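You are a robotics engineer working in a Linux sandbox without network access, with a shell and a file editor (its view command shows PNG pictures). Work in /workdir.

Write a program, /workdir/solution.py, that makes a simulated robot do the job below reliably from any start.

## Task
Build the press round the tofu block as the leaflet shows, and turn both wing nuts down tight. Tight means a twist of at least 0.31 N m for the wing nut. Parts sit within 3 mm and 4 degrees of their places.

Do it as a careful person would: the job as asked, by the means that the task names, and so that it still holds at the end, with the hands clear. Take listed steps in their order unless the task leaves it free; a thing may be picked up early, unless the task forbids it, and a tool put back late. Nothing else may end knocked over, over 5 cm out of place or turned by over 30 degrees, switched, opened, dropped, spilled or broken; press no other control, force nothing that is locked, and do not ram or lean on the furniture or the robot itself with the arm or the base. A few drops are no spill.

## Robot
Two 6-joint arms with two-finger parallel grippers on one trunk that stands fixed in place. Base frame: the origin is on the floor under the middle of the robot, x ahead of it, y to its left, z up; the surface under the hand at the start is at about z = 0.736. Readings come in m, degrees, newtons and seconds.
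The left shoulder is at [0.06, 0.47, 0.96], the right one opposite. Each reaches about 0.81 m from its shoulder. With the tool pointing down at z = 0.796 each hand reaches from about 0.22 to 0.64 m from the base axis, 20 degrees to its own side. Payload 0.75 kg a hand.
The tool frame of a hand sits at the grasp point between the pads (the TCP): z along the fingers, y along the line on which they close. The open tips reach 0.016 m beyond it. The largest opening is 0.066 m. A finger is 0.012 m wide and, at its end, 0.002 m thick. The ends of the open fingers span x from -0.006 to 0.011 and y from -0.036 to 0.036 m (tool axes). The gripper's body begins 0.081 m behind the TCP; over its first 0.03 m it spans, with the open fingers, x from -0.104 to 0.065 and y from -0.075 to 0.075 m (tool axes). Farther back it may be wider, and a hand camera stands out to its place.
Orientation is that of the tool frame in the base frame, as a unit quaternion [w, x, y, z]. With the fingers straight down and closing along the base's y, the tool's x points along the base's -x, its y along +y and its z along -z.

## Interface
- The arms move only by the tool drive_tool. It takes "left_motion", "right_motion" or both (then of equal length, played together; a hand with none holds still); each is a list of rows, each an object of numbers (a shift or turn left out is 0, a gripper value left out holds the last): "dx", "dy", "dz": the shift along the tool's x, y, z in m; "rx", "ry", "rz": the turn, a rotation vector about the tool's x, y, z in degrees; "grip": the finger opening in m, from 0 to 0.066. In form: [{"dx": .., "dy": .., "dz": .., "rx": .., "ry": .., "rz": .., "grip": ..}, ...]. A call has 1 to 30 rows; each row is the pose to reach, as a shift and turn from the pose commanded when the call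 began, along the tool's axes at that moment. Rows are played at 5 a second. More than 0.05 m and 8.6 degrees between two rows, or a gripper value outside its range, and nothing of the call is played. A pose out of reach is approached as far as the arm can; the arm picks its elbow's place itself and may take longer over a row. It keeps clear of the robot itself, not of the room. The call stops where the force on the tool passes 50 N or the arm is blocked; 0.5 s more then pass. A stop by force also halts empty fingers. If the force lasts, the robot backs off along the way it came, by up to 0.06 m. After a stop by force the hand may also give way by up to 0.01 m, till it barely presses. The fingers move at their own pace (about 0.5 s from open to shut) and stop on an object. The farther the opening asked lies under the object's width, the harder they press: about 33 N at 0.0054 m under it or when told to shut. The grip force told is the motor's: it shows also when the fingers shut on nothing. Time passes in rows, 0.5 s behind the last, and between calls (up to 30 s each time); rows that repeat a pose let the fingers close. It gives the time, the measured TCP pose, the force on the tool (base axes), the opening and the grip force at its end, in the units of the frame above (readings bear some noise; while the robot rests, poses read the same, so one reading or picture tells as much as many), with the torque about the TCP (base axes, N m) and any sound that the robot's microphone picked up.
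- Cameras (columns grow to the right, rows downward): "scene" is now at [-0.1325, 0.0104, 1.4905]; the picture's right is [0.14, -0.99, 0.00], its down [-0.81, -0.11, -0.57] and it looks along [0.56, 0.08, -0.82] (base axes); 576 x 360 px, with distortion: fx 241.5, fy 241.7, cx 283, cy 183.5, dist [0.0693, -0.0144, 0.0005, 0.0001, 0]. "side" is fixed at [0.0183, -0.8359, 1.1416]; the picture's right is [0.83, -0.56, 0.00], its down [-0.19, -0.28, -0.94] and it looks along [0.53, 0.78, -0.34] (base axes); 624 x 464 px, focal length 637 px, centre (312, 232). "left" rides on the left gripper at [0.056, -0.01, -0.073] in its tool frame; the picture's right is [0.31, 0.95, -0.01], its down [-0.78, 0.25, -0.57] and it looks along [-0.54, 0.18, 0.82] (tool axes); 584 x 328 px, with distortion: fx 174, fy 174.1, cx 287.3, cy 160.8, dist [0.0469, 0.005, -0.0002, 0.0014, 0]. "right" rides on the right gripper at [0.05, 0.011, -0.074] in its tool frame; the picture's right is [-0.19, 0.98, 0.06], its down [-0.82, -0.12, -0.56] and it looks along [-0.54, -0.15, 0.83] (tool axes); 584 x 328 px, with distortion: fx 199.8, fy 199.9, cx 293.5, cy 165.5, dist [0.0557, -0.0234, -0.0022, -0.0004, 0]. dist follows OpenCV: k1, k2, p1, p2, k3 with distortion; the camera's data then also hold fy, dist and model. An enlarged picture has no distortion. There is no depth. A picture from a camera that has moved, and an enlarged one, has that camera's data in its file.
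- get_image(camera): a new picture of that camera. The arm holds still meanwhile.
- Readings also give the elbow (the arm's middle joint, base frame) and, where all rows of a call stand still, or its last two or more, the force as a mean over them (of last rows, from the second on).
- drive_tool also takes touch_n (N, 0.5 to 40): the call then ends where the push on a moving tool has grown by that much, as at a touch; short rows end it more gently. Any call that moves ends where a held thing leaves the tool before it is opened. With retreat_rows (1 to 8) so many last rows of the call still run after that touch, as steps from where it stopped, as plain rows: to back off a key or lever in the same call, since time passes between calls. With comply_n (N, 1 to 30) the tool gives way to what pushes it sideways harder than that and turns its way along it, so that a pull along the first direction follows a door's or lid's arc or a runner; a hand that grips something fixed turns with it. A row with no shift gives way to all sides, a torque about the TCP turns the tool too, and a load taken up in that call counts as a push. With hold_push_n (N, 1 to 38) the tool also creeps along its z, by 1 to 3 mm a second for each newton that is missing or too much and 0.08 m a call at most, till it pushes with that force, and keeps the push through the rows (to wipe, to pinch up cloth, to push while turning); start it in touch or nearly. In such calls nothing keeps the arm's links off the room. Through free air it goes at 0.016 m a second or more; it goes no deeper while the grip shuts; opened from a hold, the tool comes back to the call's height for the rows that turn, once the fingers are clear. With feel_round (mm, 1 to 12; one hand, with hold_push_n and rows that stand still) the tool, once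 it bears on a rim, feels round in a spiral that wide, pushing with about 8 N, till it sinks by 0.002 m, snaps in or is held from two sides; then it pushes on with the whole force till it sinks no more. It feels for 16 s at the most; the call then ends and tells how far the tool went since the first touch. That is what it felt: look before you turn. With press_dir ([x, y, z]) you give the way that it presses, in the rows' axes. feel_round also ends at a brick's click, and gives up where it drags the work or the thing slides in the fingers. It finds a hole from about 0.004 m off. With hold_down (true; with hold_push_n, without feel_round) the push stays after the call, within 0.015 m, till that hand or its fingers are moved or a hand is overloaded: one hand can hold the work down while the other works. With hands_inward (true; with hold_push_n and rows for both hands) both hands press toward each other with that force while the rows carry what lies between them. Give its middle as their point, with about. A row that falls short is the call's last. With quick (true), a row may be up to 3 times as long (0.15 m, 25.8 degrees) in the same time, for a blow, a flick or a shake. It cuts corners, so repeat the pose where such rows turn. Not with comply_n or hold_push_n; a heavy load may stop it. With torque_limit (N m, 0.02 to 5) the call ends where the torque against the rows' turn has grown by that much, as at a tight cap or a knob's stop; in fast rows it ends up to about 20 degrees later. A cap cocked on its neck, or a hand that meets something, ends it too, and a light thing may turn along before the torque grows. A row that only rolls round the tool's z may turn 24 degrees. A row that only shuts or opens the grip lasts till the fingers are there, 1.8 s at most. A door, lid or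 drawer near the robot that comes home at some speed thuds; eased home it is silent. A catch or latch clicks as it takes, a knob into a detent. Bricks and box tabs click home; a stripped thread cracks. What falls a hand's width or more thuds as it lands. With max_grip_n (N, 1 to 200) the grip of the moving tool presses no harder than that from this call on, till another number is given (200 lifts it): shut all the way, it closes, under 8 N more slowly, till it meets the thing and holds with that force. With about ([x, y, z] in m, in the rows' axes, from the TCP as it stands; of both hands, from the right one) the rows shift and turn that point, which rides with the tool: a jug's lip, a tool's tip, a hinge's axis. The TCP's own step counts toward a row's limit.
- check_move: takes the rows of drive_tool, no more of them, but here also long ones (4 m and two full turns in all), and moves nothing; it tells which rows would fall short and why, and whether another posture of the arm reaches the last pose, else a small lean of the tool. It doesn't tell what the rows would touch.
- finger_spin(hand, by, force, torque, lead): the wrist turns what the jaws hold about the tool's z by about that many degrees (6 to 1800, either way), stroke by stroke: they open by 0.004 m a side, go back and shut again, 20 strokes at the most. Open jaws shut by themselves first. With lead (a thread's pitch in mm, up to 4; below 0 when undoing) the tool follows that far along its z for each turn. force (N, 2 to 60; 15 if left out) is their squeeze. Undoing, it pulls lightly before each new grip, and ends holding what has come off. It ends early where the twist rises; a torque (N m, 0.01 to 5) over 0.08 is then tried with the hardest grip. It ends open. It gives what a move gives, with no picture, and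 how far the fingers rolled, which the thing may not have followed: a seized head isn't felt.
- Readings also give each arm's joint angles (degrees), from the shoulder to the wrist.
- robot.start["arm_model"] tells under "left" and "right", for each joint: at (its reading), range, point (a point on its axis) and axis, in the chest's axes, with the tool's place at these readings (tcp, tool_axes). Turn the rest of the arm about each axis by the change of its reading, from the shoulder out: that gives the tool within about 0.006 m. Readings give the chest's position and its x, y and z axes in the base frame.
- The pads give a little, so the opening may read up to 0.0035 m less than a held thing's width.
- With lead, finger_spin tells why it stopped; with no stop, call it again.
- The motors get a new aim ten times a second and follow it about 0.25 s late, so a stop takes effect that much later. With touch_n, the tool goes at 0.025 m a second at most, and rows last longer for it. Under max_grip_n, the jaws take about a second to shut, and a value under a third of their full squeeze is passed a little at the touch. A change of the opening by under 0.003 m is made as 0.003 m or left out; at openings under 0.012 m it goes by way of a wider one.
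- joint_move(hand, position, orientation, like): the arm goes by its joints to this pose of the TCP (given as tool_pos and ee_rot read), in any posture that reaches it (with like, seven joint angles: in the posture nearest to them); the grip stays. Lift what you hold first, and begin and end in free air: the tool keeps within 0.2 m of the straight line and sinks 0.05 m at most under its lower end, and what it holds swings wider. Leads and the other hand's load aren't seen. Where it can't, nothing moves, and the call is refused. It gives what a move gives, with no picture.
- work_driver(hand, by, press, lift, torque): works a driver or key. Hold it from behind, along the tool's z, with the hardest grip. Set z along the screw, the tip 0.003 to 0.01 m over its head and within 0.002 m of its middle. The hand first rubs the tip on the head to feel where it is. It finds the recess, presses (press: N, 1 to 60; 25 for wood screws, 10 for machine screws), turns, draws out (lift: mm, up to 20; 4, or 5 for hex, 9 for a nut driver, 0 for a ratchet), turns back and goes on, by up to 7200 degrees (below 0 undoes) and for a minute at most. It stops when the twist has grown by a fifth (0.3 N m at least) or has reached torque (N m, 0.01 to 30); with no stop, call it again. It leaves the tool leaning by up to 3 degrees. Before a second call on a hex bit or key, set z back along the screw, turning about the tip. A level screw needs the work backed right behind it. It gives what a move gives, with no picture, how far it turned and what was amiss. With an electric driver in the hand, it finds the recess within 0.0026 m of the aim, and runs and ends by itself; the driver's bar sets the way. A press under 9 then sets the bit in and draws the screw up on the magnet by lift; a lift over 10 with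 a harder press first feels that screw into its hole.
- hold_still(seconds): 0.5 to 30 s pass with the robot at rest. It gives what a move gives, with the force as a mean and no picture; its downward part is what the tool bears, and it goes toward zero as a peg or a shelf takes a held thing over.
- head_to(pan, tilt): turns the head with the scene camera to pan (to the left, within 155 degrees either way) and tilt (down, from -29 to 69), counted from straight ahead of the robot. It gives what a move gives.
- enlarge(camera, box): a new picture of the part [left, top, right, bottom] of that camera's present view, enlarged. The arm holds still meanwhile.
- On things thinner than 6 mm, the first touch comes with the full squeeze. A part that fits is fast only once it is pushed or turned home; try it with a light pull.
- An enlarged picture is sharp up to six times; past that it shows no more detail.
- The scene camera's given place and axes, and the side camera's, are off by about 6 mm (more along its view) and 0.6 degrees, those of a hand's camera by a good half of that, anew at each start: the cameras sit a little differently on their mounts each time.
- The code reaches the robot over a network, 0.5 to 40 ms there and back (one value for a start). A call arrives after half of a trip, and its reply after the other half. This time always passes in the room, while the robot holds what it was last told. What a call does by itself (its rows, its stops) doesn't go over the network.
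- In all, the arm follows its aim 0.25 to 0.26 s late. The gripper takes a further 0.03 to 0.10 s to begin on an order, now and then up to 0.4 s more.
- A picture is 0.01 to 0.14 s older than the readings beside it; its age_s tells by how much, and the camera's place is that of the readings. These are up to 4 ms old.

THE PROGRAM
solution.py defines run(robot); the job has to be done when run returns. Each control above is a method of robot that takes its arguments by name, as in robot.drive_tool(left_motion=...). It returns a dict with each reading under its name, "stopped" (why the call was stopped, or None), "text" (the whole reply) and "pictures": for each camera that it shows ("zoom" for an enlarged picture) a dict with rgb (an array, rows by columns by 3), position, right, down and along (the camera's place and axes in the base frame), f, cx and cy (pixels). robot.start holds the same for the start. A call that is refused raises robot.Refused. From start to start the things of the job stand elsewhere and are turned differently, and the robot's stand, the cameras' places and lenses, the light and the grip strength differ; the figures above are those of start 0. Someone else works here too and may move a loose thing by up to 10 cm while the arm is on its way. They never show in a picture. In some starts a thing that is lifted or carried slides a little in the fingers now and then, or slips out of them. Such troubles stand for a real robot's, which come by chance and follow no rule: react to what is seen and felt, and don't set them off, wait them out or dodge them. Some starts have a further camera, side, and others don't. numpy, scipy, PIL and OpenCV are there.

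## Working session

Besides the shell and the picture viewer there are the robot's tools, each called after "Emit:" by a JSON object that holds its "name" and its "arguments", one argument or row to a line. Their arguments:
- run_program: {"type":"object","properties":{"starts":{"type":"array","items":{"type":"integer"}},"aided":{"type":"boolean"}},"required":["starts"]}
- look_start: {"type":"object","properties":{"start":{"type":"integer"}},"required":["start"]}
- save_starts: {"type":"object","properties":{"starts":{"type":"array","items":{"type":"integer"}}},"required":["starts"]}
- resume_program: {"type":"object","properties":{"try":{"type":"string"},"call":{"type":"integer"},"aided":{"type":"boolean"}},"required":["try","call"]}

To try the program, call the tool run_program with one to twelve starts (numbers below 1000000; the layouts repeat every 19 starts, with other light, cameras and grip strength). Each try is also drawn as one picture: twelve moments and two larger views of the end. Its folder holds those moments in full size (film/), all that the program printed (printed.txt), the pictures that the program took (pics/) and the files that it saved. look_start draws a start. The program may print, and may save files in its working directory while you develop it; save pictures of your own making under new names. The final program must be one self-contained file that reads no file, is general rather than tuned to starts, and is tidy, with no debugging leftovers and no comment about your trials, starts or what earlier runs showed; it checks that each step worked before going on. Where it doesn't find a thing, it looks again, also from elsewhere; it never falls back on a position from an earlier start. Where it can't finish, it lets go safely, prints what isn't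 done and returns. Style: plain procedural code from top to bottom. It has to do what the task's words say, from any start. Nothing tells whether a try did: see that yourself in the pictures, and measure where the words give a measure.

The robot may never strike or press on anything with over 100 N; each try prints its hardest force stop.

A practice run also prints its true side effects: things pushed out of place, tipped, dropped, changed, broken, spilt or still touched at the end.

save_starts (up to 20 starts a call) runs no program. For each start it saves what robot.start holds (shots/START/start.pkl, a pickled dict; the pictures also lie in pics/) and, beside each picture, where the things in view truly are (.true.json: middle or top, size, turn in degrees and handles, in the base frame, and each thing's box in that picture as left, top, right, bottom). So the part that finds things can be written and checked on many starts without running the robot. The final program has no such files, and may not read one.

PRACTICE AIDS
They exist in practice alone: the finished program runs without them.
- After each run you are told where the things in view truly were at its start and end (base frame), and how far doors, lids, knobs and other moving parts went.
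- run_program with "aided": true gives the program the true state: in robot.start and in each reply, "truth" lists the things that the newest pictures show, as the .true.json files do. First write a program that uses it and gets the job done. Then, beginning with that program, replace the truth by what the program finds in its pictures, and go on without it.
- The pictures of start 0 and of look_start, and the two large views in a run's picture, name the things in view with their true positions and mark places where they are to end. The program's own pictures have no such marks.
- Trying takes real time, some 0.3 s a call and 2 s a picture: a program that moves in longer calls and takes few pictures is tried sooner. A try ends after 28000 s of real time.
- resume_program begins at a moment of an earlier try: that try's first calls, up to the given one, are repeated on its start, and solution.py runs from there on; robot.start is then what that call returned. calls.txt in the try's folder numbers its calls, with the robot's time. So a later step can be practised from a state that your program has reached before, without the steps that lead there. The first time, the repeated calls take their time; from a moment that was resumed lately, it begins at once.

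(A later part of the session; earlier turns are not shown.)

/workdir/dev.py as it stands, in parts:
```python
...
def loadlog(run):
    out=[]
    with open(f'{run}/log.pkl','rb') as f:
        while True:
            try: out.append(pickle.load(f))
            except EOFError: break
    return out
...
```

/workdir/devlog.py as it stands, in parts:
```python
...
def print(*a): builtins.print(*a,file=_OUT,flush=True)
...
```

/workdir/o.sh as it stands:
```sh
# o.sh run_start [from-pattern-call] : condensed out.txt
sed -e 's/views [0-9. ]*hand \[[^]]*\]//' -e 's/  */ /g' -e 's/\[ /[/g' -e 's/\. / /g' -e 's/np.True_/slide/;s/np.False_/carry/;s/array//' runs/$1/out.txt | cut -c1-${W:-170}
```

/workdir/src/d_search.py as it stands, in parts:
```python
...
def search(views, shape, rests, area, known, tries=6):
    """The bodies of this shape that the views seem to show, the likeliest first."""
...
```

Emit:
{"name": "run_program", "arguments": {
  "starts": [19,20,21,22,23,24,25,27],
  "aided": true
}}

```text
start 19: the program ran to its end; ended at 1490 s after 950 calls; force stops 0; side effects: none; picture: runs/027_start19/film.png
truly, at the start (base frame, m): press base middle [0.459, -0.061, 0.808], turned -88.0 degrees; tofu block middle [0.627, -0.06, 0.761], turned 99.0 degrees; narrow side board middle [0.411, 0.181, 0.747], turned -97.0 degrees; narrow side board middle [0.48, 0.213, 0.747], turned -110.0 degrees; wide end board middle [0.433, -0.247, 0.757], turned 7.0 degrees; wide end board middle [0.39, -0.29, 0.757], turned -25.0 degrees; wide side board middle [0.57, 0.168, 0.757], turned -94.0 degrees; wide side board middle [0.616, 0.169, 0.757], turned -90.0 degrees; narrow end board middle [0.426, -0.342, 0.747], turned 5.0 degrees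; narrow end board middle [0.474, -0.399, 0.747], turned -6.0 degrees; pressing plate middle [0.624, -0.236, 0.754], turned -63.0 degrees; cross bar middle [0.69, 0.232, 0.746], turned -107.0 degrees; press collar middle [0.517, 0.362, 0.742], turned -59.0 degrees; press collar middle [0.544, 0.313, 0.742], turned -84.0 degrees; wing nut middle [0.487, -0.465, 0.747], turned -88.0 degrees; wing nut middle [0.627, -0.422, 0.747], turned -55.0 degrees
truly, at the end (base frame, m): press base middle [0.36, -0.025, 0.808], turned -99.0 degrees; tofu block middle [0.36, -0.027, 0.784], turned 81.0 degrees; narrow side board middle [0.411, 0.185, 0.747], turned -97.0 degrees; narrow side board middle [0.48, 0.213, 0.747], turned -110.0 degrees; wide end board middle [0.433, -0.247, 0.757], turned 7.0 degrees; wide end board middle [0.39, -0.29, 0.757], turned -25.0 degrees; wide side board middle [0.57, 0.168, 0.757], turned -94.0 degrees; wide side board middle [0.616, 0.169, 0.757], turned -90.0 degrees; narrow end board middle [0.426, -0.342, 0.747], turned 5.0 degrees; narrow end board middle [0.474, -0.399, 0.747], turned -6.0 degrees; pressing plate middle [0.361, -0.026, 0.822], turned -99.0 degrees; cross bar middle [0.361, -0.026, 0.849], turned -99.0 degrees; press collar middle [0.343, -0.131, 0.863], turned 22.0 degrees; press collar middle [0.377, 0.079, 0.863], turned -9.0 degrees; wing nut middle [0.343, -0.13, 0.879], turned -174.0 degrees; wing nut middle [0.377, 0.08, 0.879], turned -72.0 degrees
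   TRUE yaw -99.0 t 2.0 p 1.4 b 1.4 c 1.3 c 1.0 n 0.4 n 0.4
built 7 next None real 1792 troubles 1

start 20: the program ran to its end; ended at 219 s after 114 calls; force stops 0; side effects: none; picture: runs/027_start20/film.png
truly, at the start (base frame, m): press base middle [0.482, -0.063, 0.823], turned -101.0 degrees; tofu block middle [0.67, -0.082, 0.774], turned 102.0 degrees; narrow side board middle [0.451, 0.187, 0.759], turned -87.0 degrees; narrow side board middle [0.527, 0.252, 0.759], turned -100.0 degrees; wide end board middle [0.526, -0.24, 0.77], turned 2.0 degrees; wide end board middle [0.466, -0.296, 0.77], turned -13.0 degrees; wide side board middle [0.583, 0.189, 0.77], turned -97.0 degrees; wide side board middle [0.638, 0.149, 0.77], turned -90.0 degrees; narrow end board middle [0.516, -0.34, 0.759], turned 10.0 degrees; narrow end board middle [0.614, -0.387, 0.759], turned -6.0 degrees; pressing plate middle [0.646, -0.292, 0.766], turned -105.0 degrees; cross bar middle [0.721, 0.155, 0.758], turned -95.0 degrees; press collar middle [0.642, 0.281, 0.753], turned -95.0 degrees; press collar middle [0.728, 0.327, 0.753], turned -49.0 degrees; wing nut middle [0.702, -0.362, 0.759], turned -64.0 degrees; wing nut middle [0.614, -0.439, 0.759], turned -96.0 degrees
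truly, at the end (base frame, m): press base middle [0.346, -0.038, 0.823], turned -91.0 degrees; tofu block middle [0.583, -0.105, 0.774], turned 60.0 degrees; narrow side board middle [0.451, 0.187, 0.759], turned -87.0 degrees; narrow side board middle [0.527, 0.252, 0.759], turned -100.0 degrees; wide end board middle [0.526, -0.24, 0.77], turned 2.0 degrees; wide end board middle [0.466, -0.296, 0.77], turned -13.0 degrees; wide side board middle [0.583, 0.189, 0.77], turned -97.0 degrees; wide side board middle [0.638, 0.149, 0.77], turned -90.0 degrees; narrow end board middle [0.516, -0.34, 0.759], turned 10.0 degrees; narrow end board middle [0.614, -0.387, 0.759], turned -6.0 degrees; pressing plate middle [0.646, -0.292, 0.766], turned -105.0 degrees; cross bar middle [0.721, 0.155, 0.758], turned -95.0 degrees; press collar middle [0.642, 0.281, 0.753], turned -95.0 degrees; press collar middle [0.728, 0.327, 0.753], turned -49.0 degrees; wing nut middle [0.702, -0.362, 0.759], turned -64.0 degrees; wing nut middle [0.614, -0.439, 0.759], turned -96.0 degrees
   TRUE yaw -91.0
built 0 next build_in real 321 troubles 6

start 21: the program ran to its end; ended at 1207 s after 735 calls; force stops 0; side effects: tp tofu broken; picture: runs/027_start21/film.png
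truly, at the start (base frame, m): press base middle [0.456, -0.023, 0.799], turned -90.0 degrees; tofu block middle [0.61, -0.089, 0.756], turned 83.0 degrees; narrow side board middle [0.397, 0.241, 0.743], turned -80.0 degrees; narrow side board middle [0.499, 0.255, 0.743], turned -100.0 degrees; wide end board middle [0.379, -0.238, 0.752], turned -19.0 degrees; wide end board middle [0.491, -0.262, 0.752], turned 12.0 degrees; wide side board middle [0.57, 0.228, 0.752], turned -77.0 degrees; wide side board middle [0.633, 0.193, 0.752], turned -93.0 degrees; narrow end board middle [0.497, -0.348, 0.743], turned -9.0 degrees; narrow end board middle [0.37, -0.39, 0.743], turned 21.0 degrees; pressing plate middle [0.618, -0.271, 0.749], turned -92.0 degrees; cross bar middle [0.667, 0.14, 0.742], turned -96.0 degrees; press collar middle [0.486, 0.398, 0.738], turned -73.0 degrees; press collar middle [0.675, 0.36, 0.738], turned -86.0 degrees; wing nut middle [0.47, -0.447, 0.743], turned -65.0 degrees; wing nut middle [0.753, -0.348, 0.743], turned -31.0 degrees
truly, at the end (base frame, m): press base middle [0.291, 0.037, 0.799], turned -160.0 degrees; tofu block middle [0.292, 0.036, 0.772], turned 20.0 degrees; narrow side board middle [0.397, 0.241, 0.743], turned -80.0 degrees; narrow side board middle [0.499, 0.255, 0.743], turned -100.0 degrees; wide end board middle [0.379, -0.238, 0.752], turned -19.0 degrees; wide end board middle [0.491, -0.262, 0.752], turned 12.0 degrees; wide side board middle [0.57, 0.228, 0.752], turned -77.0 degrees; wide side board middle [0.612, 0.189, 0.752], turned -72.0 degrees; narrow end board middle [0.497, -0.348, 0.743], turned -9.0 degrees; narrow end board middle [0.37, -0.39, 0.743], turned 21.0 degrees; pressing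 plate middle [0.293, 0.035, 0.803], turned -159.0 degrees; cross bar middle [0.29, 0.035, 0.828], turned -160.0 degrees; press collar middle [0.384, 0.071, 0.841], turned -173.0 degrees; press collar middle [0.198, 0.003, 0.841], turned 113.0 degrees; wing nut middle [0.198, 0.003, 0.864], turned 173.0 degrees; wing nut middle [0.384, 0.071, 0.864], turned 25.0 degrees
EXC Failed('the press is not where it was')
built 7 next push_tight real 1423 troubles 7

start 22: the program ran to its end; ended at 1619 s after 1063 calls; force stops 0; side effects: none; picture: runs/027_start22/film.png
truly, at the start (base frame, m): press base middle [0.497, 0.027, 0.818], turned -94.0 degrees; tofu block middle [0.661, 0.044, 0.772], turned -98.0 degrees; narrow side board middle [0.38, 0.29, 0.758], turned -133.0 degrees; narrow side board middle [0.496, 0.26, 0.758], turned -65.0 degrees; wide end board middle [0.472, -0.18, 0.768], turned 16.0 degrees; wide end board middle [0.542, -0.22, 0.768], turned 3.0 degrees; wide side board middle [0.551, 0.288, 0.768], turned -78.0 degrees; wide side board middle [0.599, 0.251, 0.768], turned -86.0 degrees; narrow end board middle [0.521, -0.27, 0.758], turned 18.0 degrees; narrow end board middle [0.445, -0.324, 0.758], turned -7.0 degrees; pressing plate middle [0.708, -0.196, 0.765], turned -101.0 degrees; cross bar middle [0.687, 0.328, 0.757], turned -98.0 degrees; press collar middle [0.531, 0.491, 0.753], turned -78.0 degrees; press collar middle [0.447, 0.453, 0.753], turned -108.0 degrees; wing nut middle [0.562, -0.353, 0.758], turned -30.0 degrees; wing nut middle [0.69, -0.345, 0.758], turned -39.0 degrees
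truly, at the end (base frame, m): press base middle [0.348, -0.024, 0.818], turned -94.0 degrees; tofu block middle [0.35, -0.025, 0.794], turned -94.0 degrees; narrow side board middle [0.38, 0.29, 0.758], turned -133.0 degrees; narrow side board middle [0.496, 0.26, 0.758], turned -65.0 degrees; wide end board middle [0.472, -0.18, 0.768], turned 16.0 degrees; wide end board middle [0.542, -0.22, 0.768], turned 3.0 degrees; wide side board middle [0.551, 0.288, 0.768], turned -78.0 degrees; wide side board middle [0.599, 0.251, 0.768], turned -86.0 degrees; narrow end board middle [0.521, -0.27, 0.758], turned 18.0 degrees; narrow end board middle [0.445, -0.324, 0.758], turned -7.0 degrees; pressing plate middle [0.348, -0.036, 0.831], turned -93.0 degrees; cross bar middle [0.347, -0.025, 0.858], turned -94.0 degrees; press collar middle [0.34, -0.13, 0.872], turned 107.0 degrees; press collar middle [0.356, 0.081, 0.872], turned -64.0 degrees; wing nut middle [0.34, -0.13, 0.887], turned -31.0 degrees; wing nut middle [0.356, 0.082, 0.887], turned -44.0 degrees
   TRUE yaw -94.0 t !(0.9 2.1 -1.7 0) p !(12.0 0.8 -2.8 1) b !(1.1 -0.9 -2.8 0) c !(0.4 -0.6 -2.3 0) c !(0.6 0.7 -2.3 0) n !(0.4 -0.6 -2.5 0) n !(-0.4 0.6 -2.5 0)
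built 7 next None real 1984 troubles 0

start 23: the program ran to its end; ended at 686 s after 412 calls; force stops 0; side effects: none; picture: runs/027_start23/film.png
truly, at the start (base frame, m): press base middle [0.491, -0.061, 0.813], turned -93.0 degrees; tofu block middle [0.642, -0.031, 0.765], turned 88.0 degrees; narrow side board middle [0.466, 0.24, 0.751], turned -112.0 degrees; narrow side board middle [0.513, 0.211, 0.751], turned -95.0 degrees; wide end board middle [0.564, -0.236, 0.761], turned 4.0 degrees; wide end board middle [0.568, -0.28, 0.761], turned 6.0 degrees; wide side board middle [0.568, 0.262, 0.761], turned -84.0 degrees; wide side board middle [0.631, 0.193, 0.761], turned -78.0 degrees; narrow end board middle [0.552, -0.323, 0.751], turned -2.0 degrees; narrow end board middle [0.489, -0.382, 0.751], turned -48.0 degrees; pressing plate middle [0.738, -0.262, 0.758], turned -89.0 degrees; cross bar middle [0.687, 0.246, 0.75], turned -89.0 degrees; press collar middle [0.643, 0.396, 0.745], turned -65.0 degrees; press collar middle [0.485, 0.42, 0.745], turned -80.0 degrees; wing nut middle [0.57, -0.41, 0.751], turned -38.0 degrees; wing nut middle [0.671, -0.285, 0.751], turned -39.0 degrees
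truly, at the end (base frame, m): press base middle [0.352, -0.031, 0.813], turned -89.0 degrees; tofu block middle [0.352, -0.032, 0.789], turned 91.0 degrees; narrow side board middle [0.466, 0.24, 0.751], turned -112.0 degrees; narrow side board middle [0.513, 0.211, 0.751], turned -95.0 degrees; wide end board middle [0.564, -0.236, 0.761], turned 4.0 degrees; wide end board middle [0.568, -0.28, 0.761], turned 6.0 degrees; wide side board middle [0.568, 0.262, 0.761], turned -84.0 degrees; wide side board middle [0.631, 0.193, 0.761], turned -78.0 degrees; narrow end board middle [0.552, -0.323, 0.751], turned -2.0 degrees; narrow end board middle [0.489, -0.382, 0.751], turned -48.0 degrees; pressing plate middle [0.352, -0.031, 0.828], turned -90.0 degrees; cross bar middle [0.353, -0.032, 0.855], turned 91.0 degrees; press collar middle [0.353, -0.14, 0.87], turned -29.0 degrees; press collar middle [0.351, 0.077, 0.87], turned -94.0 degrees; wing nut middle [0.354, -0.14, 0.892], turned -28.0 degrees; wing nut middle [0.644, -0.282, 0.751], turned -83.0 degrees
   TRUE yaw -89.0 t 1.2 p 0.5 b 1.6 c 1.3 c 1.3 n !(0.6 0.1 7.2 0)
built 6 next build_in real 778 troubles 6

start 24: the program ran to its end; ended at 1332 s after 790 calls; force stops 0; side effects: none; picture: runs/027_start24/film.png
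truly, at the start (base frame, m): press base middle [0.457, -0.027, 0.807], turned -102.0 degrees; tofu block middle [0.629, -0.054, 0.761], turned 79.0 degrees; narrow side board middle [0.449, 0.251, 0.748], turned -90.0 degrees; narrow side board middle [0.5, 0.235, 0.748], turned -97.0 degrees; wide end board middle [0.418, -0.238, 0.758], turned 8.0 degrees; wide end board middle [0.562, -0.21, 0.758], turned 35.0 degrees; wide side board middle [0.564, 0.235, 0.758], turned -93.0 degrees; wide side board middle [0.617, 0.264, 0.758], turned -96.0 degrees; narrow end board middle [0.62, -0.274, 0.748], turned 52.0 degrees; narrow end board middle [0.435, -0.309, 0.748], turned -41.0 degrees; pressing plate middle [0.719, -0.206, 0.755], turned -66.0 degrees; cross bar middle [0.676, 0.197, 0.747], turned -92.0 degrees; press collar middle [0.629, 0.376, 0.742], turned -103.0 degrees; press collar middle [0.526, 0.378, 0.742], turned -56.0 degrees; wing nut middle [0.55, -0.43, 0.748], turned -32.0 degrees; wing nut middle [0.763, -0.367, 0.748], turned -60.0 degrees
truly, at the end (base frame, m): press base middle [0.353, -0.026, 0.807], turned -93.0 degrees; tofu block middle [0.353, -0.028, 0.784], turned 87.0 degrees; narrow side board middle [0.449, 0.251, 0.748], turned -90.0 degrees; narrow side board middle [0.5, 0.235, 0.748], turned -97.0 degrees; wide end board middle [0.418, -0.238, 0.758], turned 8.0 degrees; wide end board middle [0.562, -0.21, 0.758], turned 35.0 degrees; wide side board middle [0.564, 0.235, 0.758], turned -93.0 degrees; wide side board middle [0.617, 0.264, 0.758], turned -96.0 degrees; narrow end board middle [0.606, -0.287, 0.748], turned 67.0 degrees; narrow end board middle [0.435, -0.309, 0.748], turned -41.0 degrees; pressing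 plate middle [0.353, -0.029, 0.821], turned 87.0 degrees; cross bar middle [0.354, -0.027, 0.848], turned 87.0 degrees; press collar middle [0.349, -0.13, 0.862], turned -120.0 degrees; press collar middle [0.359, 0.078, 0.862], turned -130.0 degrees; wing nut middle [0.348, -0.13, 0.877], turned 130.0 degrees; wing nut middle [0.358, 0.078, 0.877], turned -54.0 degrees
   TRUE yaw -93.0 t 2.1 p !(3.0 0.2 0.3 0) b 1.4 c 1.6 c 0.9 n 0.7 n 0.7
built 7 next None real 1476 troubles 2

start 25: the program ran to its end; ended at 1301 s after 844 calls; force stops 0; side effects: none; picture: runs/027_start25/film.png
truly, at the start (base frame, m): press base middle [0.492, -0.068, 0.813], turned -80.0 degrees; tofu block middle [0.644, -0.077, 0.768], turned 92.0 degrees; narrow side board middle [0.442, 0.191, 0.754], turned -94.0 degrees; narrow side board middle [0.483, 0.218, 0.754], turned -99.0 degrees; wide end board middle [0.514, -0.218, 0.764], turned 3.0 degrees; wide end board middle [0.474, -0.263, 0.764], turned -23.0 degrees; wide side board middle [0.57, 0.241, 0.764], turned -98.0 degrees; wide side board middle [0.63, 0.201, 0.764], turned -87.0 degrees; narrow end board middle [0.511, -0.34, 0.754], turned -13.0 degrees; narrow end board middle [0.5, -0.404, 0.754], turned -3.0 degrees; pressing plate middle [0.638, -0.274, 0.761], turned -71.0 degrees; cross bar middle [0.699, 0.21, 0.753], turned -80.0 degrees; press collar middle [0.499, 0.366, 0.749], turned -82.0 degrees; press collar middle [0.57, 0.376, 0.749], turned -82.0 degrees; wing nut middle [0.647, -0.468, 0.754], turned -97.0 degrees; wing nut middle [0.575, -0.435, 0.754], turned -98.0 degrees
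truly, at the end (base frame, m): press base middle [0.341, -0.012, 0.813], turned -92.0 degrees; tofu block middle [0.343, -0.013, 0.79], turned 88.0 degrees; narrow side board middle [0.442, 0.191, 0.754], turned -94.0 degrees; narrow side board middle [0.483, 0.218, 0.754], turned -99.0 degrees; wide end board middle [0.514, -0.218, 0.764], turned 3.0 degrees; wide end board middle [0.474, -0.263, 0.764], turned -23.0 degrees; wide side board middle [0.57, 0.241, 0.764], turned -98.0 degrees; wide side board middle [0.63, 0.201, 0.764], turned -87.0 degrees; narrow end board middle [0.511, -0.34, 0.754], turned -13.0 degrees; narrow end board middle [0.5, -0.404, 0.754], turned -3.0 degrees; pressing plate middle [0.343, -0.009, 0.827], turned -92.0 degrees; cross bar middle [0.342, -0.011, 0.853], turned -92.0 degrees; press collar middle [0.345, 0.089, 0.867], turned -154.0 degrees; press collar middle [0.338, -0.115, 0.867], turned -50.0 degrees; wing nut middle [0.345, 0.09, 0.882], turned -90.0 degrees; wing nut middle [0.337, -0.115, 0.882], turned -20.0 degrees
   TRUE yaw -92.0 t 2.2 p !(-3.1 1.9 0.4 0) b 1.5 c 1.6 c 1.1 n 0.9 n 1.1
built 7 next None real 1570 troubles 1

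start 27: the program ran to its end; ended at 1042 s after 596 calls; force stops 0; side effects: none; picture: runs/027_start27/film.png
truly, at the start (base frame, m): press base middle [0.545, -0.009, 0.8], turned -105.0 degrees; tofu block middle [0.671, -0.09, 0.755], turned -92.0 degrees; narrow side board middle [0.426, 0.132, 0.741], turned -86.0 degrees; narrow side board middle [0.527, 0.234, 0.741], turned -97.0 degrees; wide end board middle [0.505, -0.188, 0.751], turned 21.0 degrees; wide end board middle [0.496, -0.27, 0.751], turned 41.0 degrees; wide side board middle [0.581, 0.231, 0.751], turned -101.0 degrees; wide side board middle [0.636, 0.224, 0.751], turned -90.0 degrees; narrow end board middle [0.509, -0.355, 0.741], turned -15.0 degrees; narrow end board middle [0.551, -0.439, 0.741], turned -6.0 degrees; pressing plate middle [0.676, -0.277, 0.748], turned -48.0 degrees; cross bar middle [0.702, 0.211, 0.74], turned -84.0 degrees; press collar middle [0.571, 0.357, 0.736], turned -44.0 degrees; press collar middle [0.524, 0.392, 0.736], turned -72.0 degrees; wing nut middle [0.727, -0.431, 0.741], turned -76.0 degrees; wing nut middle [0.655, -0.441, 0.741], turned -82.0 degrees
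truly, at the end (base frame, m): press base middle [0.367, -0.027, 0.8], turned -77.0 degrees; tofu block middle [0.371, -0.027, 0.777], turned -76.0 degrees; narrow side board middle [0.422, 0.222, 0.741], turned -86.0 degrees; narrow side board middle [0.527, 0.234, 0.741], turned -97.0 degrees; wide end board middle [0.505, -0.188, 0.751], turned 21.0 degrees; wide end board middle [0.496, -0.27, 0.751], turned 41.0 degrees; wide side board middle [0.581, 0.231, 0.751], turned -101.0 degrees; wide side board middle [0.636, 0.224, 0.751], turned -90.0 degrees; narrow end board middle [0.509, -0.355, 0.741], turned -15.0 degrees; narrow end board middle [0.551, -0.439, 0.741], turned -6.0 degrees; pressing plate middle [0.37, -0.028, 0.814], turned 105.0 degrees; cross bar middle [0.368, -0.028, 0.84], turned -77.0 degrees; press collar middle [0.344, 0.073, 0.854], turned -64.0 degrees; press collar middle [0.389, -0.128, 0.854], turned 48.0 degrees; wing nut middle [0.344, 0.074, 0.875], turned -136.0 degrees; wing nut middle [0.39, -0.128, 0.875], turned -9.0 degrees
   TRUE yaw -77.0 t !(0.9 3.9 0.0 1) p !(1.6 2.7 0.1 2) b 1.4 c 0.3 c 1.4 n !(-0.7 0.3 6.2 -0) n !(0.7 -0.3 6.2 0)
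built 6 next build_in real 1126 troubles 7
```

```bash
cd /workdir
cat > nl.sh <<'E'
W=${W:-210} ./o.sh $1 | sed -n '/STROKE/,$p' | grep -E "STROKE|WIND|Trouble|STOP|TRUE|pressing|DISH|NUT h.*right" | sed -e 's/STOP drive_tool stopped in//' -e 's/; the commanded.*//' -e 's/NUT h//' | awk '/STROKE|right base/{printf "%s |", $0; next} {print}'
E
sh nl.sh 027_start19 | cut -c1-1200 | head -50
```

```text
 STROKE t933 6.07 5.56 |  4.76 right base [357 -40.4] 89.8 | STROKE t951 5.23 5.56 |  4.27 right base [357.6 -39.4] 89.4 | STROKE t978 4.48 5.39 |  4.06 right base [357.6 -38.9] 89.2 | STROKE t1001 4.31 4.81 |  4.29 right base [357.1 -37 ] 89.4 | STROKE t1016 4.30 4.13 |  3.39 right base [357 -32.9] 89.4 | STROKE t1035 3.57 3.52 |  3.11 right base [357.6 -30.6] 88.6 | STROKE t1054 3.01 2.88 |  2.32 right base [357.7 -28.8] 88.0 | STROKE t1071 2.36 2.23 |  1.87 right base [357.6 -27.5] 88.1 | STROKE t1096 1.80 1.52 |  1.12 right base [358 -26.] 88.0 | STROKE t1109 1.15 0.90 | STROKE t1136 0.51 0.26 | STROKE t1162 -0.11 -0.36 | [712]  row 23 (left hand): the torque grew by the amount asked
 WIND right fr 0.07 op 42.1 0.7:0.06 1.3:0.04 2.9:0.07 3.3:0.02 4.5:0.05 5.5:0.07 False False
 WIND left fr 0.05 op 41.9 1.0:-0.02 1.8:0.07 2.0:0.29 2.4:0.37 2.8:0.43 3.6:0.34 3.8:0.30 4.3:0.31 4.8:0.32 5.4:0.29 True False
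 [732]  row 27 (right hand): the torque grew by the amount asked
 WIND right fr 0.07 op 42.1 -0.2:0.22 0.2:0.38 0.6:0.40 1.1:0.34 1.6:0.33 2.0:0.39 2.8:0.39 2.9:0.43 3.6:0.41 3.9:0.41 4.7:0.40 5.2:0.41 True False
 TRUE yaw -98.0 t 2.0 p 1.0 b 1.4 c 0.9 c 0.9 n 1.2 n 0.8
 pressing [0.3 -0.6 -0.5 -0.4 0 -0.1] [-3.2, 3.3, 10.4]
  -0.04 right base [364.1 -22.2] 82.3 | WIND right fr 0.07 op 24.4 0.8:-0.03 1.5:0.00 2.5:-0.02 3.8:-0.02 4.7:-0.02 5.7:0.01 6.9:-0.02 7.7:0.01 8.6:0.03 9.5:0.03 10.7:0.03 11.6:0.01 12.7:0.05 13.6:-0.01 14.9:0.04 15.5:0.10 16.6:0.08 17.8:0.01 18.8:0
 TRUE yaw -98.0 t 1.0 p 2.2 b 2.2 c 1.8 c 1.0 n 0.8 n 0.9
  0.87 right base [364.3 -22.4] 82.3 | STROKE t1344 0.87 0.19 | [857]  row 3 (right hand): the torque grew by the amount asked
 WIND right fr 0.07 op 42.1 -0.0:0.23 0.4:0.26 0.6:0.35 0.7:0.36 1.5:0.39 1.9:0.44 True True
 TRUE yaw -99.0 t 1.4 p 2.2 b 1.4 c 0.7 c 0.7 n 0.4 n 0.6
 pressing [0.3 1.1 0 -0.3 -0.1 0.2] [-1.1, -0.1, 6.4]
 WIND left fr 0.04 op 23.4 0.9:-0.01 1.5:0.04 2.8:0.04 3.7:-0.03 4.4:-0.00 5.6:-0.00 6.8:0.04 7.7:-0.01 8.6:-0.03 9.6:0.05 10.8:-0.02 11.8:0.01 12.7:0.04 13.8:0.03 14.6:0.27 14.7:0.38 15.0:0.47 True True
 TRUE yaw -99.0 t 2.0 p 1.4 b 1.4 c 1.3 c 1.0 n 0.4 n 0.4
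DISH 0.859687982323698 at [-73 -12 6.] tilt -0 lean -34 w3 o29 [0 -0 0 0 0 0.]
 TRUE yaw -99.0 t 2.0 p 1.4 b 1.4 c 1.3 c 1.0 n 0.4 n 0.4
 TRUE yaw -99.0 t 2.0 p 1.4 b 1.4 c 1.3 c 1.0 n 0.4 n 0.4
 TRUE yaw -99.0 t 2.0 p 1.4 b 1.4 c 1.3 c 1.0 n 0.4 n 0.4
```

```bash
cd /workdir; cat > nl.sh <<'E'
W=2000 ./o.sh $1 | sed -n '/STROKE/,$p' | grep -E "STROKE|WIND|Trouble|STOP|TRUE|pressing|DISH" | sed -e 's/STOP drive_tool stopped in//' -e 's/; the commanded.*//' -e 's/: the torque grew.*/ TQ/' -e 's/ STROKE//' | uniq | awk '/^ t[0-9]/{printf "%s |", $0; next} /WIND/&&NF>19{printf "%s %s %s %s ..",$1,$2,$4,$6; for(i=NF-10;i<=NF;i++) printf " %s",$i; print ""; next} {print}'
E
for s in 21 22 24 25; do echo == $s; sh nl.sh 027_start$s | cut -c1-700 | head -32; done
```

```text
== 21
 t899 5.71 5.33 | t913 5.29 5.29 | t931 4.78 5.07 | t946 4.18 4.39 | t963 3.63 3.83 | t979 3.04 3.14 | t994 2.40 2.54 | t1014 1.70 1.90 | t1031 1.14 1.24 | t1042 0.52 0.62 | t1068 -0.10 -0.00 | t1095 -0.73 -0.63 | [659]  row 13 (right hand) TQ
WIND right 0.05 39.2 .. 1.2:0.19 2.0:0.30 2.4:0.33 3.0:0.33 3.3:0.21 3.6:0.36 4.2:0.32 4.7:0.37 5.2:0.29 True False
 WIND left fr 0.05 op 39.2 0.3:0.17 0.8:0.14 1.2:0.13 1.5:0.17 1.9:0.14 2.8:0.16 3.1:0.16 3.4:0.12 4.3:0.17 4.6:0.16 4.9:0.14 False False
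 t1145 -1.19 -1.25 | [691]  row 22 (left hand) TQ
 WIND left fr 0.05 op 39.1 0.6:0.14 1.4:0.10 1.9:0.27 2.6:0.08 3.0:0.19 3.6:0.14 3.8:0.31 4.3:0.09 4.5:0.24 5.4:0.13 True False
 TRUE yaw -157.0 t 1.0 p 1.1 b 2.2 c 0.9 c 1.4 n 0.4 n 0.4
Trouble: the base is not where it was.
Trouble: a hand could not reach its aim.
Trouble: the press is not where it was.
== 22
 t903 9.05 8.44 | t916 8.31 8.37 | t931 7.59 8.16 | t943 7.55 7.58 | t960 6.78 6.79 | t975 6.10 6.20 | t990 5.52 5.54 | t1007 4.85 4.89 | t1031 4.22 4.28 | t1048 3.52 3.61 | t1062 2.83 2.97 | t1077 2.22 2.41 | t1102 1.61 1.75 | t1129 1.02 1.04 | t1140 0.40 0.42 | t1164 -0.24 -0.22 | t1188 -0.86 -0.84 | [749]  row 29 (right hand) TQ
WIND right 0.06 42.1 .. 1.4:0.28 2.0:0.31 2.5:0.37 2.9:0.29 3.4:0.37 3.9:0.38 4.4:0.35 4.8:0.32 5.2:0.35 True False
 WIND left fr 0.06 op 42.1 0.8:0.14 1.6:0.09 2.5:0.17 3.2:0.18 3.4:0.06 4.1:0.12 4.6:0.17 5.1:0.18 5.6:0.19 6.3:0.14 False False
 t1234 -1.50 -1.47 | [779]  row 6 (left hand) TQ
WIND left 0.06 42.1 .. 2.1:0.21 2.7:0.21 3.3:0.23 3.4:0.17 4.0:0.24 4.6:0.22 5.2:0.19 5.8:0.18 5.9:0.14 True False
 TRUE yaw -95.0 t 2.2 p !(4.9 1.4 -2.8 1) b !(0.9 1.1 -2.8 0) c !(-0.6 1.2 -2.3 0) c !(0.6 -1.2 -2.3 0) n !(-0.5 0.2 -2.5 0) n !(-0.4 -1.3 -2.5 0)
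 pressing [0 0.1 0.2 -0.1 0.5 0.1] [-2.7, 2.2, 10.2]
WIND right 0.05 24.6 .. 28.2:0.04 29.5:0.04 30.4:0.02 31.5:0.02 32.8:0.01 33.7:0.06 34.7:-0.01 36.0:0.03 36.8:0.05 False False
 TRUE yaw -95.0 t 2.2 p !(10.0 0.9 -2.8 1) b !(1.0 0.1 -2.8 1) c !(-0.5 0.2 -2.3 0) c !(0.6 -1.2 -2.3 0) n !(-0.5 0.2 -2.5 0) n !(-0.4 -1.3 -2.5 0)
 t1393 -0.92 -0.51 | [905]  row 2 (right hand) TQ
 WIND right fr 0.05 op 42.1 -0.4:0.54 True True
 TRUE yaw -95.0 t 2.2 p !(11.0 1.0 -2.8 1) b !(1.0 0.1 -2.8 1) c !(-0.5 0.2 -2.3 0) c !(0.6 -1.2 -2.3 0) n !(-0.5 0.2 -2.5 0) n !(0.6 -1.2 -2.5 0)
 pressing [0.3 -0.1 0.7 0 0 -0.1] [-2.7, -1.2, 13.8]
WIND left 0.05 25.0 .. 27.3:0.05 28.3:0.01 29.3:0.04 30.3:0.05 31.3:0.01 32.2:0.01 33.5:0.05 34.5:0.05 35.2:0.07 False False
 TRUE yaw -95.0 t 2.2 p !(12.0 0.0 -2.8 1) b !(1.1 -0.9 -2.8 0) c !(-0.4 -0.8 -2.3 0) c !(0.6 -1.2 -2.3 0) n !(-0.5 0.2 -2.5 0) n !(-0.5 -0.3 -2.5 0)
 t1535 -0.65 -0.71 | [1015]  row 3 (left hand) TQ
 WIND left fr 0.06 op 42.1 0.1:0.34 0.8:0.40 1.0:0.25 1.5:0.39 2.0:0.43 2.4:0.42 2.8:0.41 3.2:0.40 3.8:0.44 4.2:0.41 4.7:0.46 True True
 TRUE yaw -94.0 t !(0.9 2.1 -1.7 0) p !(12.0 0.8 -2.8 1) b !(1.1 -0.9 -2.8 0) c !(0.4 -0.6 -2.3 0) c !(0.6 0.7 -2.3 0) n !(0.4 -0.6 -2.5 0) n !(-0.4 0.6 -2.5 0)
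DISH 1.648254476828488 at [72 -0 6.] tilt -0 lean -34 w3 o29 [10 -0 0 0 0 -6.9]
 TRUE yaw -94.0 t !(0.9 2.1 -1.7 0) p !(12.0 0.8 -2.8 1) b !(1.1 -0.9 -2.8 0) c !(0.4 -0.6 -2.3 0) c !(0.6 0.7 -2.3 0) n !(0.4 -0.6 -2.5 0) n !(-0.4 0.6 -2.5 0)
== 24
 t994 7.28 7.13 | t1012 6.56 6.82 | t1037 5.91 6.08 | t1052 5.21 5.38 | t1069 4.59 4.68 | t1088 3.97 4.04 | t1107 3.27 3.39 | t1123 2.72 2.83 | t1141 2.04 2.05 | t1156 1.22 1.43 | t1167 0.60 0.81 | t1192 -0.02 0.19 | t1219 -0.64 -0.43 | t1246 -1.28 -1.07 | [746]  row 19 (right hand) TQ
 WIND right fr 0.06 op 41.5 -0.1:0.20 0.2:0.38 0.4:0.36 0.8:0.37 1.6:0.42 2.0:0.46 True True
 WIND left fr 0.07 op 41.5 0.1:0.31 0.5:0.47 True True
 TRUE yaw -93.0 t 2.1 p !(3.0 0.2 0.3 0) b 1.4 c 1.6 c 0.9 n 0.7 n 0.7
DISH 0.7035137054792657 at [-72 0 6.] tilt -0 lean -34 w3 o29 [0 0 0 0 0 0.]
 TRUE yaw -93.0 t 2.1 p !(3.0 0.2 0.3 0) b 1.4 c 0.9 n 0.7 n 0.7
 TRUE yaw -93.0 t 2.1 p !(3.0 0.2 0.3 0) b 1.4 c 1.6 c 0.9 n 0.7 n 0.7
== 25
 t874 8.21 7.48 | t889 7.52 7.48 | t907 6.80 7.20 | t922 6.63 6.55 | t937 5.98 5.84 | t952 5.45 5.17 | t974 4.88 4.50 | t992 4.29 4.55 | t1007 3.67 3.94 | t1022 2.78 3.30 | t1037 2.78 2.77 | t1056 2.04 2.17 | t1074 1.49 1.56 | t1087 0.86 0.88 | t1112 0.22 0.24 | t1138 -0.40 -0.38 | [733]  row 8 (right hand) TQ
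 WIND right fr 0.04 op 40.7 0.4:0.09 1.1:0.30 1.5:0.29 2.0:0.33 2.4:0.35 2.9:0.38 3.0:0.36 4.0:0.42 4.2:0.34 4.9:0.44 5.1:0.33 True False
 WIND left fr 0.04 op 40.7 0.5:0.09 1.7:0.01 2.5:0.07 3.9:0.01 4.7:0.05 5.3:0.04 6.4:0.03 False False
 [755]  row 24 (left hand) TQ
 WIND left fr 0.04 op 40.7 0.2:0.37 0.8:0.42 0.9:0.40 1.4:0.42 1.9:0.45 True True
 TRUE yaw -91.0 t 2.2 p 2.3 b 2.1 c 1.4 c 1.0 n 1.6 n 1.0
 pressing [0.7 -0.3 0.3 0 0.2 0.2] [-1.5, 2.1, 8.8]
WIND right 0.05 21.1 .. 6.6:0.05 7.5:0.02 8.7:0.02 9.4:0.01 10.8:-0.01 11.6:-0.02 12.4:0.06 13.5:0.06 12.8:0.90 True True
 TRUE yaw -92.0 t 2.2 p !(-3.1 1.9 0.4 0) b 1.5 c 1.6 c 1.1 n 0.9 n 1.1
DISH 0.8291898555999074 at [-69 0 6.] tilt -0 lean -34 w3 o19 [-0 -0 0 0 0 -0.]
 TRUE yaw -92.0 t 2.2 p !(-3.1 1.9 0.4 0) b 1.5 c 1.6 c 1.1 n 0.9 n 1.1
```

```bash
cd /workdir; cat tr.py; python - <<'E'
from dev import *
L=loadlog('runs/027_start22'); T=[r['truth'] for n,k,r in L if r.get('truth')][-1]
for t in T:
    if t['name'] in('wing nut','tofu block','pressing plate','press base'): print(t)
E
for s in 19 21 22 24 25; do echo == $s; grep TRUE runs/027_start$s/out.txt | sed -n 8,9p; done
```

```text
# tr.py run_start name... : offsets of things in the base frame over time (printed at changes)
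import sys,numpy as np
from dev import loadlog
L=loadlog('runs/'+sys.argv[1])
for name in sys.argv[2:]:
    last=None; print(name,end=': '); W=[]
    for n,kw,r in L:
        T=r.get('truth') or []; b=[t for t in T if t['name']=='press base']; t=[t for t in T if name in t['name']]
        if not(b and t and r['pictures']): continue
        b=b[0]; t=t[0]; a=np.radians(b['yaw']); d=(np.array(t['centre'])-b['centre'])*1e3; d=np.array([d[0]*np.cos(a)+d[1]*np.sin(a),-d[0]*np.sin(a)+d[1]*np.cos(a),(t['foot_top_z'][0]-b['foot_top_z'][0])*1e3])
        if np.abs(d[:2]).max()>8: continue
        W=(W+[d])[-3:]; m=np.median(W,0)
        if last is None or np.abs(m-last).max()>.9: print('%d(%.0f %.0f %.0f)'%(r['n'],*m),end=' '); last=m
    print()
{'name': 'press base', 'centre': [0.348, -0.024, 0.818], 'size': [0.251, 0.14, 0.142], 'yaw': -94.0, 'tilt': 0, 'foot_top_z': [0.748, 0.889]}
{'name': 'tofu block', 'centre': [0.35, -0.025, 0.794], 'size': [0.117, 0.051, 0.041], 'yaw': -94.0, 'tilt': 0, 'foot_top_z': [0.773, 0.814]}
{'name': 'pressing plate', 'centre': [0.348, -0.036, 0.831], 'size': [0.122, 0.057, 0.035], 'yaw': -93.0, 'tilt': 0, 'foot_top_z': [0.813, 0.848]}
{'name': 'wing nut', 'centre': [0.34, -0.13, 0.887], 'size': [0.043, 0.016, 0.021], 'yaw': -31.0, 'tilt': 0, 'foot_top_z': [0.877, 0.898]}
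{'name': 'wing nut', 'centre': [0.356, 0.082, 0.887], 'size': [0.043, 0.016, 0.021], 'yaw': -44.0, 'tilt': 0, 'foot_top_z': [0.877, 0.898]}
== 19
   TRUE yaw -90.0 t 2.0 p 1.0 b 1.7 c 1.1 c 0.9 n !(0.9 -1.0 6.1 0)
   TRUE yaw -90.0 t 2.0 p 0.0 b 1.7 c 2.2 c 0.4 n !(0.9 -1.0 6.1 0) n !(0.1 0.0 6.1 -0)
== 21
   TRUE yaw -90.0 t 1.4 p 2.3 b 1.0 c 1.5 c 1.1 n !(-0.1 1.0 4.9 0)
   TRUE yaw -89.0 t 1.4 p 2.3 b 1.4 c 0.9 c 0.6 n !(-0.0 0.3 4.9 0) n !(0.1 0.7 4.9 -0)
== 22
   TRUE yaw -92.0 t 1.2 p 0.8 b 1.6 c 1.3 c 1.6 n !(0.3 -1.3 7.5 0)
   TRUE yaw -92.0 t 1.2 p 0.8 b 1.6 c 1.3 c 1.6 n !(0.3 -1.3 7.5 0) n !(-0.2 0.3 7.5 -0)
== 24
   TRUE yaw -91.0 t 1.2 p 2.3 b 0.9 c 1.4 c 1.6 n !(0.9 -1.2 7.6 0)
   TRUE yaw -91.0 t 1.2 p 2.3 b 0.9 c 1.4 c 0.7 n !(-0.1 -0.2 7.6 0) n !(-0.9 0.2 7.6 -0)
== 25
   TRUE yaw -89.0 t 1.0 p 1.5 b 1.5 c 2.0 c 1.1 n !(0.6 0.2 7.8 0)
   TRUE yaw -89.0 t 0.2 p 2.0 b 1.5 c 1.2 c 0.8 n !(-0.6 -0.2 7.8 -0) n !(-0.4 0.2 7.8 0)
```

```bash
cd /workdir; cat > tz.py <<'E'
# tz.py run... : true heights over time from first STROKE
import sys,numpy as np
from dev import loadlog
for run in sys.argv[1:]:
    L=loadlog('runs/'+run); last=None; print(run)
    for n,kw,r in L:
        T=r.get('truth') or []; g=lambda s:[t for t in T if s in t['name']]
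        if not(r['pictures'] and g('base') and g('tofu') and g('plate') and g('bar') and len(g('nut'))==2): continue
        b=g('base')[0]; z0=b['foot_top_z'][0]; a=np.radians(b['yaw'])
        if min(t['foot_top_z'][0] for t in g('nut'))<z0+.1: continue
        def o(t):
            d=(np.array(t['centre'])-b['centre'])*1e3; return round(d[0]*np.cos(a)+d[1]*np.sin(a)),round(-d[0]*np.sin(a)+d[1]*np.cos(a))
        z=lambda t:tuple(round((v-z0)*1e3) for v in t['foot_top_z'])
        N=sorted(g('nut'),key=lambda t:-t['centre'][1])
        key=(z(g('tofu')[0]),z(g('plate')[0]),z(g('bar')[0]),z(N[0])[0],z(N[1])[0])
        if key!=last or r['time']-tl>60: print(' ',r['n'],'t%.0f'%r['time'],*key,'tofu',o(g('tofu')[0]),'plate',o(g('plate')[0]),'yaw',b['yaw']); last=key; tl=r['time']
E
python tz.py 027_start22 027_start19 027_start24 027_start25 027_start21 | sed 's/, /,/g' | cut -c1-100 | awk '/start/{print;next} $6<900{print}' | awk '/start/{if(n){for(i=(n>9?n-9:1);i<=n;i++)print a[i]}; n=0; print; getline; print; next}{a[++n]=$0} END{for(i=(n>7?n-7:1);i<=n;i++)print a[i]}'
```

```text
027_start22
027_start22Traceback (most recent call last):
  File "/workdir/tz.py", line 16, in <module>
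    if key!=last or r['time']-tl>60: print(' ',r['n'],'t%.0f'%r['time'],*key,'tofu',o(g('tofu')[0]),'plate',o(g('plate')[0]),'yaw',b['yaw']); last=key; tl=r['time']
                                                              ~^^^^^^^^
KeyError: 'time'
```

```bash
cd /workdir; sed -i "s/        T=r.get('truth') or \[\]; g=/        tt=r['time']=r.get('time') or globals().get('tt',0); T=r.get('truth') or []; g=/" tz.py; sed -i "s/<z0+.1: continue/<z0+.1 or max(t['foot_top_z'][0] for t in g('nut'))>z0+b['size'][0]*.56: continue/" tz.py; python tz.py 027_start22 027_start19 027_start24 027_start25 027_start21 | sed 's/, /,/g' | cut -c1-100 | head -90
```

```text
027_start22
  480 t853 (26,67) (67,102) (102,121) 139 139 tofu (0,-1) plate (0,0) yaw -92.0
  530 t914 (26,67) (67,102) (102,121) 139 139 tofu (0,-1) plate (0,0) yaw -92.0
  540 t927 (26,67) (67,102) (102,121) 139 138 tofu (0,-1) plate (0,0) yaw -92.0
  552 t940 (26,67) (67,102) (102,121) 138 138 tofu (0,-1) plate (0,0) yaw -93.0
  565 t954 (26,67) (67,102) (102,121) 138 137 tofu (1,-1) plate (0,0) yaw -92.0
  580 t970 (26,67) (67,102) (102,121) 137 137 tofu (1,1) plate (0,1) yaw -93.0
  594 t985 (26,67) (67,102) (102,121) 136 136 tofu (1,0) plate (0,0) yaw -93.0
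  608 t1001 (26,67) (67,102) (102,121) 136 135 tofu (1,0) plate (0,0) yaw -93.0
  623 t1017 (26,67) (67,102) (102,121) 135 135 tofu (0,1) plate (0,1) yaw -93.0
  646 t1043 (26,67) (67,102) (102,121) 134 134 tofu (0,1) plate (0,1) yaw -93.0
  660 t1058 (26,67) (67,102) (102,121) 134 133 tofu (1,1) plate (0,1) yaw -93.0
  673 t1072 (26,67) (67,102) (102,121) 133 133 tofu (0,1) plate (0,2) yaw -93.0
  687 t1088 (26,67) (67,102) (102,121) 132 132 tofu (1,0) plate (1,1) yaw -94.0
  709 t1112 (26,67) (67,102) (102,121) 132 131 tofu (1,1) plate (0,1) yaw -94.0
  800 t1260 (25,66) (65,100) (100,119) 129 129 tofu (1,1) plate (5,1) yaw -95.0
  814 t1288 (26,67) (66,101) (101,120) 130 130 tofu (1,1) plate (6,2) yaw -95.0
  876 t1347 (25,66) (65,100) (100,119) 129 129 tofu (1,1) plate (10,1) yaw -95.0
  915 t1410 (25,66) (65,100) (100,119) 129 129 tofu (1,1) plate (11,1) yaw -95.0
  928 t1437 (26,67) (66,101) (101,120) 130 130 tofu (1,1) plate (11,1) yaw -95.0
  981 t1485 (25,66) (65,100) (100,119) 129 129 tofu (1,1) plate (12,0) yaw -95.0
  1035 t1560 (25,66) (65,100) (100,119) 129 129 tofu (1,2) plate (12,1) yaw -94.0
027_start19
  499 t884 (27,69) (68,104) (104,122) 138 138 tofu (2,0) plate (0,0) yaw -90.0
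  545 t943 (27,69) (68,104) (104,122) 138 137 tofu (2,1) plate (0,1) yaw -90.0
  585 t987 (27,69) (68,104) (104,122) 137 137 tofu (1,1) plate (-1,1) yaw -91.0
  606 t1010 (27,69) (68,104) (104,122) 136 137 tofu (2,1) plate (0,1) yaw -91.0
  621 t1026 (27,69) (68,104) (104,122) 136 136 tofu (1,0) plate (-1,1) yaw -91.0
  638 t1046 (27,69) (68,104) (104,122) 135 135 tofu (2,-1) plate (-1,0) yaw -92.0
  654 t1064 (27,69) (68,104) (104,122) 134 135 tofu (2,0) plate (-1,0) yaw -92.0
  670 t1082 (27,69) (68,104) (104,122) 134 134 tofu (2,0) plate (0,0) yaw -92.0
  692 t1106 (27,69) (68,104) (104,122) 133 134 tofu (1,0) plate (-1,1) yaw -92.0
  753 t1215 (27,68) (68,103) (103,122) 132 132 tofu (2,0) plate (0,1) yaw -98.0
  768 t1243 (27,68) (68,103) (103,121) 132 132 tofu (2,0) plate (0,1) yaw -98.0
  827 t1298 (27,68) (68,103) (103,122) 132 132 tofu (1,0) plate (-2,1) yaw -98.0
  872 t1365 (27,68) (68,103) (103,122) 132 132 tofu (1,-1) plate (-2,1) yaw -99.0
  884 t1392 (27,68) (68,103) (103,121) 132 132 tofu (1,-1) plate (-1,0) yaw -99.0
  924 t1434 (27,68) (68,103) (103,122) 132 132 tofu (2,0) plate (1,1) yaw -99.0
027_start24
  529 t943 (27,67) (67,102) (102,120) 137 137 tofu (1,0) plate (2,-1) yaw -91.0
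  578 t1005 (27,67) (67,102) (102,120) 137 136 tofu (1,0) plate (2,-1) yaw -92.0
  594 t1023 (27,67) (67,102) (102,120) 136 136 tofu (1,-1) plate (2,-2) yaw -92.0
  616 t1047 (27,67) (67,102) (102,120) 135 135 tofu (1,0) plate (2,-1) yaw -92.0
  630 t1062 (27,67) (67,102) (102,120) 135 134 tofu (1,0) plate (2,-1) yaw -92.0
  646 t1080 (27,67) (67,102) (102,120) 134 134 tofu (1,0) plate (2,-1) yaw -92.0
  662 t1098 (27,67) (67,102) (102,120) 133 133 tofu (1,-1) plate (2,-1) yaw -92.0
  680 t1118 (27,67) (67,102) (102,120) 133 132 tofu (1,0) plate (2,-1) yaw -92.0
  696 t1135 (27,67) (67,102) (102,120) 132 132 tofu (1,0) plate (2,-1) yaw -92.0
  711 t1151 (27,67) (67,102) (102,120) 132 131 tofu (1,0) plate (2,-1) yaw -92.0
  764 t1277 (27,67) (67,102) (101,120) 130 130 tofu (2,0) plate (3,0) yaw -93.0
027_start25
  482 t823 (26,66) (66,100) (100,118) 135 135 tofu (0,0) plate (-2,0) yaw -89.0
  530 t884 (26,66) (66,100) (100,118) 135 135 tofu (0,0) plate (-2,0) yaw -89.0
  545 t900 (26,66) (66,100) (100,118) 135 134 tofu (1,0) plate (-2,0) yaw -89.0
  560 t916 (26,66) (66,100) (100,118) 134 134 tofu (1,0) plate (-1,0) yaw -89.0
  575 t932 (26,66) (66,100) (100,118) 134 133 tofu (1,0) plate (-1,0) yaw -89.0
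  589 t947 (26,66) (66,100) (100,118) 133 133 tofu (1,0) plate (-1,0) yaw -89.0
  603 t963 (26,66) (66,100) (100,118) 132 132 tofu (1,0) plate (-1,1) yaw -90.0
  639 t1002 (26,66) (66,100) (100,118) 132 131 tofu (1,1) plate (-2,1) yaw -90.0
  654 t1018 (26,66) (66,100) (100,118) 131 130 tofu (1,0) plate (-2,1) yaw -90.0
  681 t1048 (26,66) (66,100) (100,118) 130 130 tofu (0,0) plate (-2,1) yaw -90.0
  698 t1066 (26,66) (66,100) (100,118) 129 129 tofu (1,1) plate (-1,1) yaw -90.0
  714 t1085 (26,66) (66,100) (100,118) 129 128 tofu (1,1) plate (-2,1) yaw -90.0
  769 t1182 (26,66) (66,100) (100,118) 128 128 tofu (1,2) plate (-1,2) yaw -91.0
  781 t1206 (26,66) (65,99) (99,117) 127 127 tofu (1,2) plate (-1,2) yaw -91.0
  819 t1246 (26,66) (66,100) (100,118) 128 128 tofu (1,2) plate (-3,2) yaw -92.0
027_start21
  477 t849 (25,64) (64,96) (96,114) 128 128 tofu (-1,1) plate (-2,1) yaw -89.0
  528 t910 (25,64) (64,96) (96,114) 128 128 tofu (0,1) plate (-1,1) yaw -89.0
  539 t924 (25,64) (64,96) (96,114) 128 127 tofu (0,0) plate (-2,0) yaw -90.0
  554 t942 (25,64) (64,96) (96,114) 127 127 tofu (-1,1) plate (-2,1) yaw -91.0
  568 t957 (25,64) (64,96) (96,114) 127 126 tofu (0,0) plate (-1,0) yaw -92.0
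  583 t973 (25,64) (64,96) (96,114) 126 125 tofu (0,1) plate (-1,1) yaw -92.0
  613 t1006 (25,64) (64,96) (96,114) 125 124 tofu (0,1) plate (-1,0) yaw -92.0
  629 t1024 (25,64) (64,96) (96,114) 124 124 tofu (-1,1) plate (-2,1) yaw -93.0
  710 t1183 (25,63) (63,96) (96,113) 123 123 tofu (0,1) plate (-1,0) yaw -157.0
  713 t1191 (17,55) (47,80) (80,98) 122 121 tofu (0,2) plate (-2,3) yaw -160.0
  719 t1202 (20,59) (54,86) (86,104) 122 121 tofu (-1,1) plate (-1,3) yaw -160.0
```

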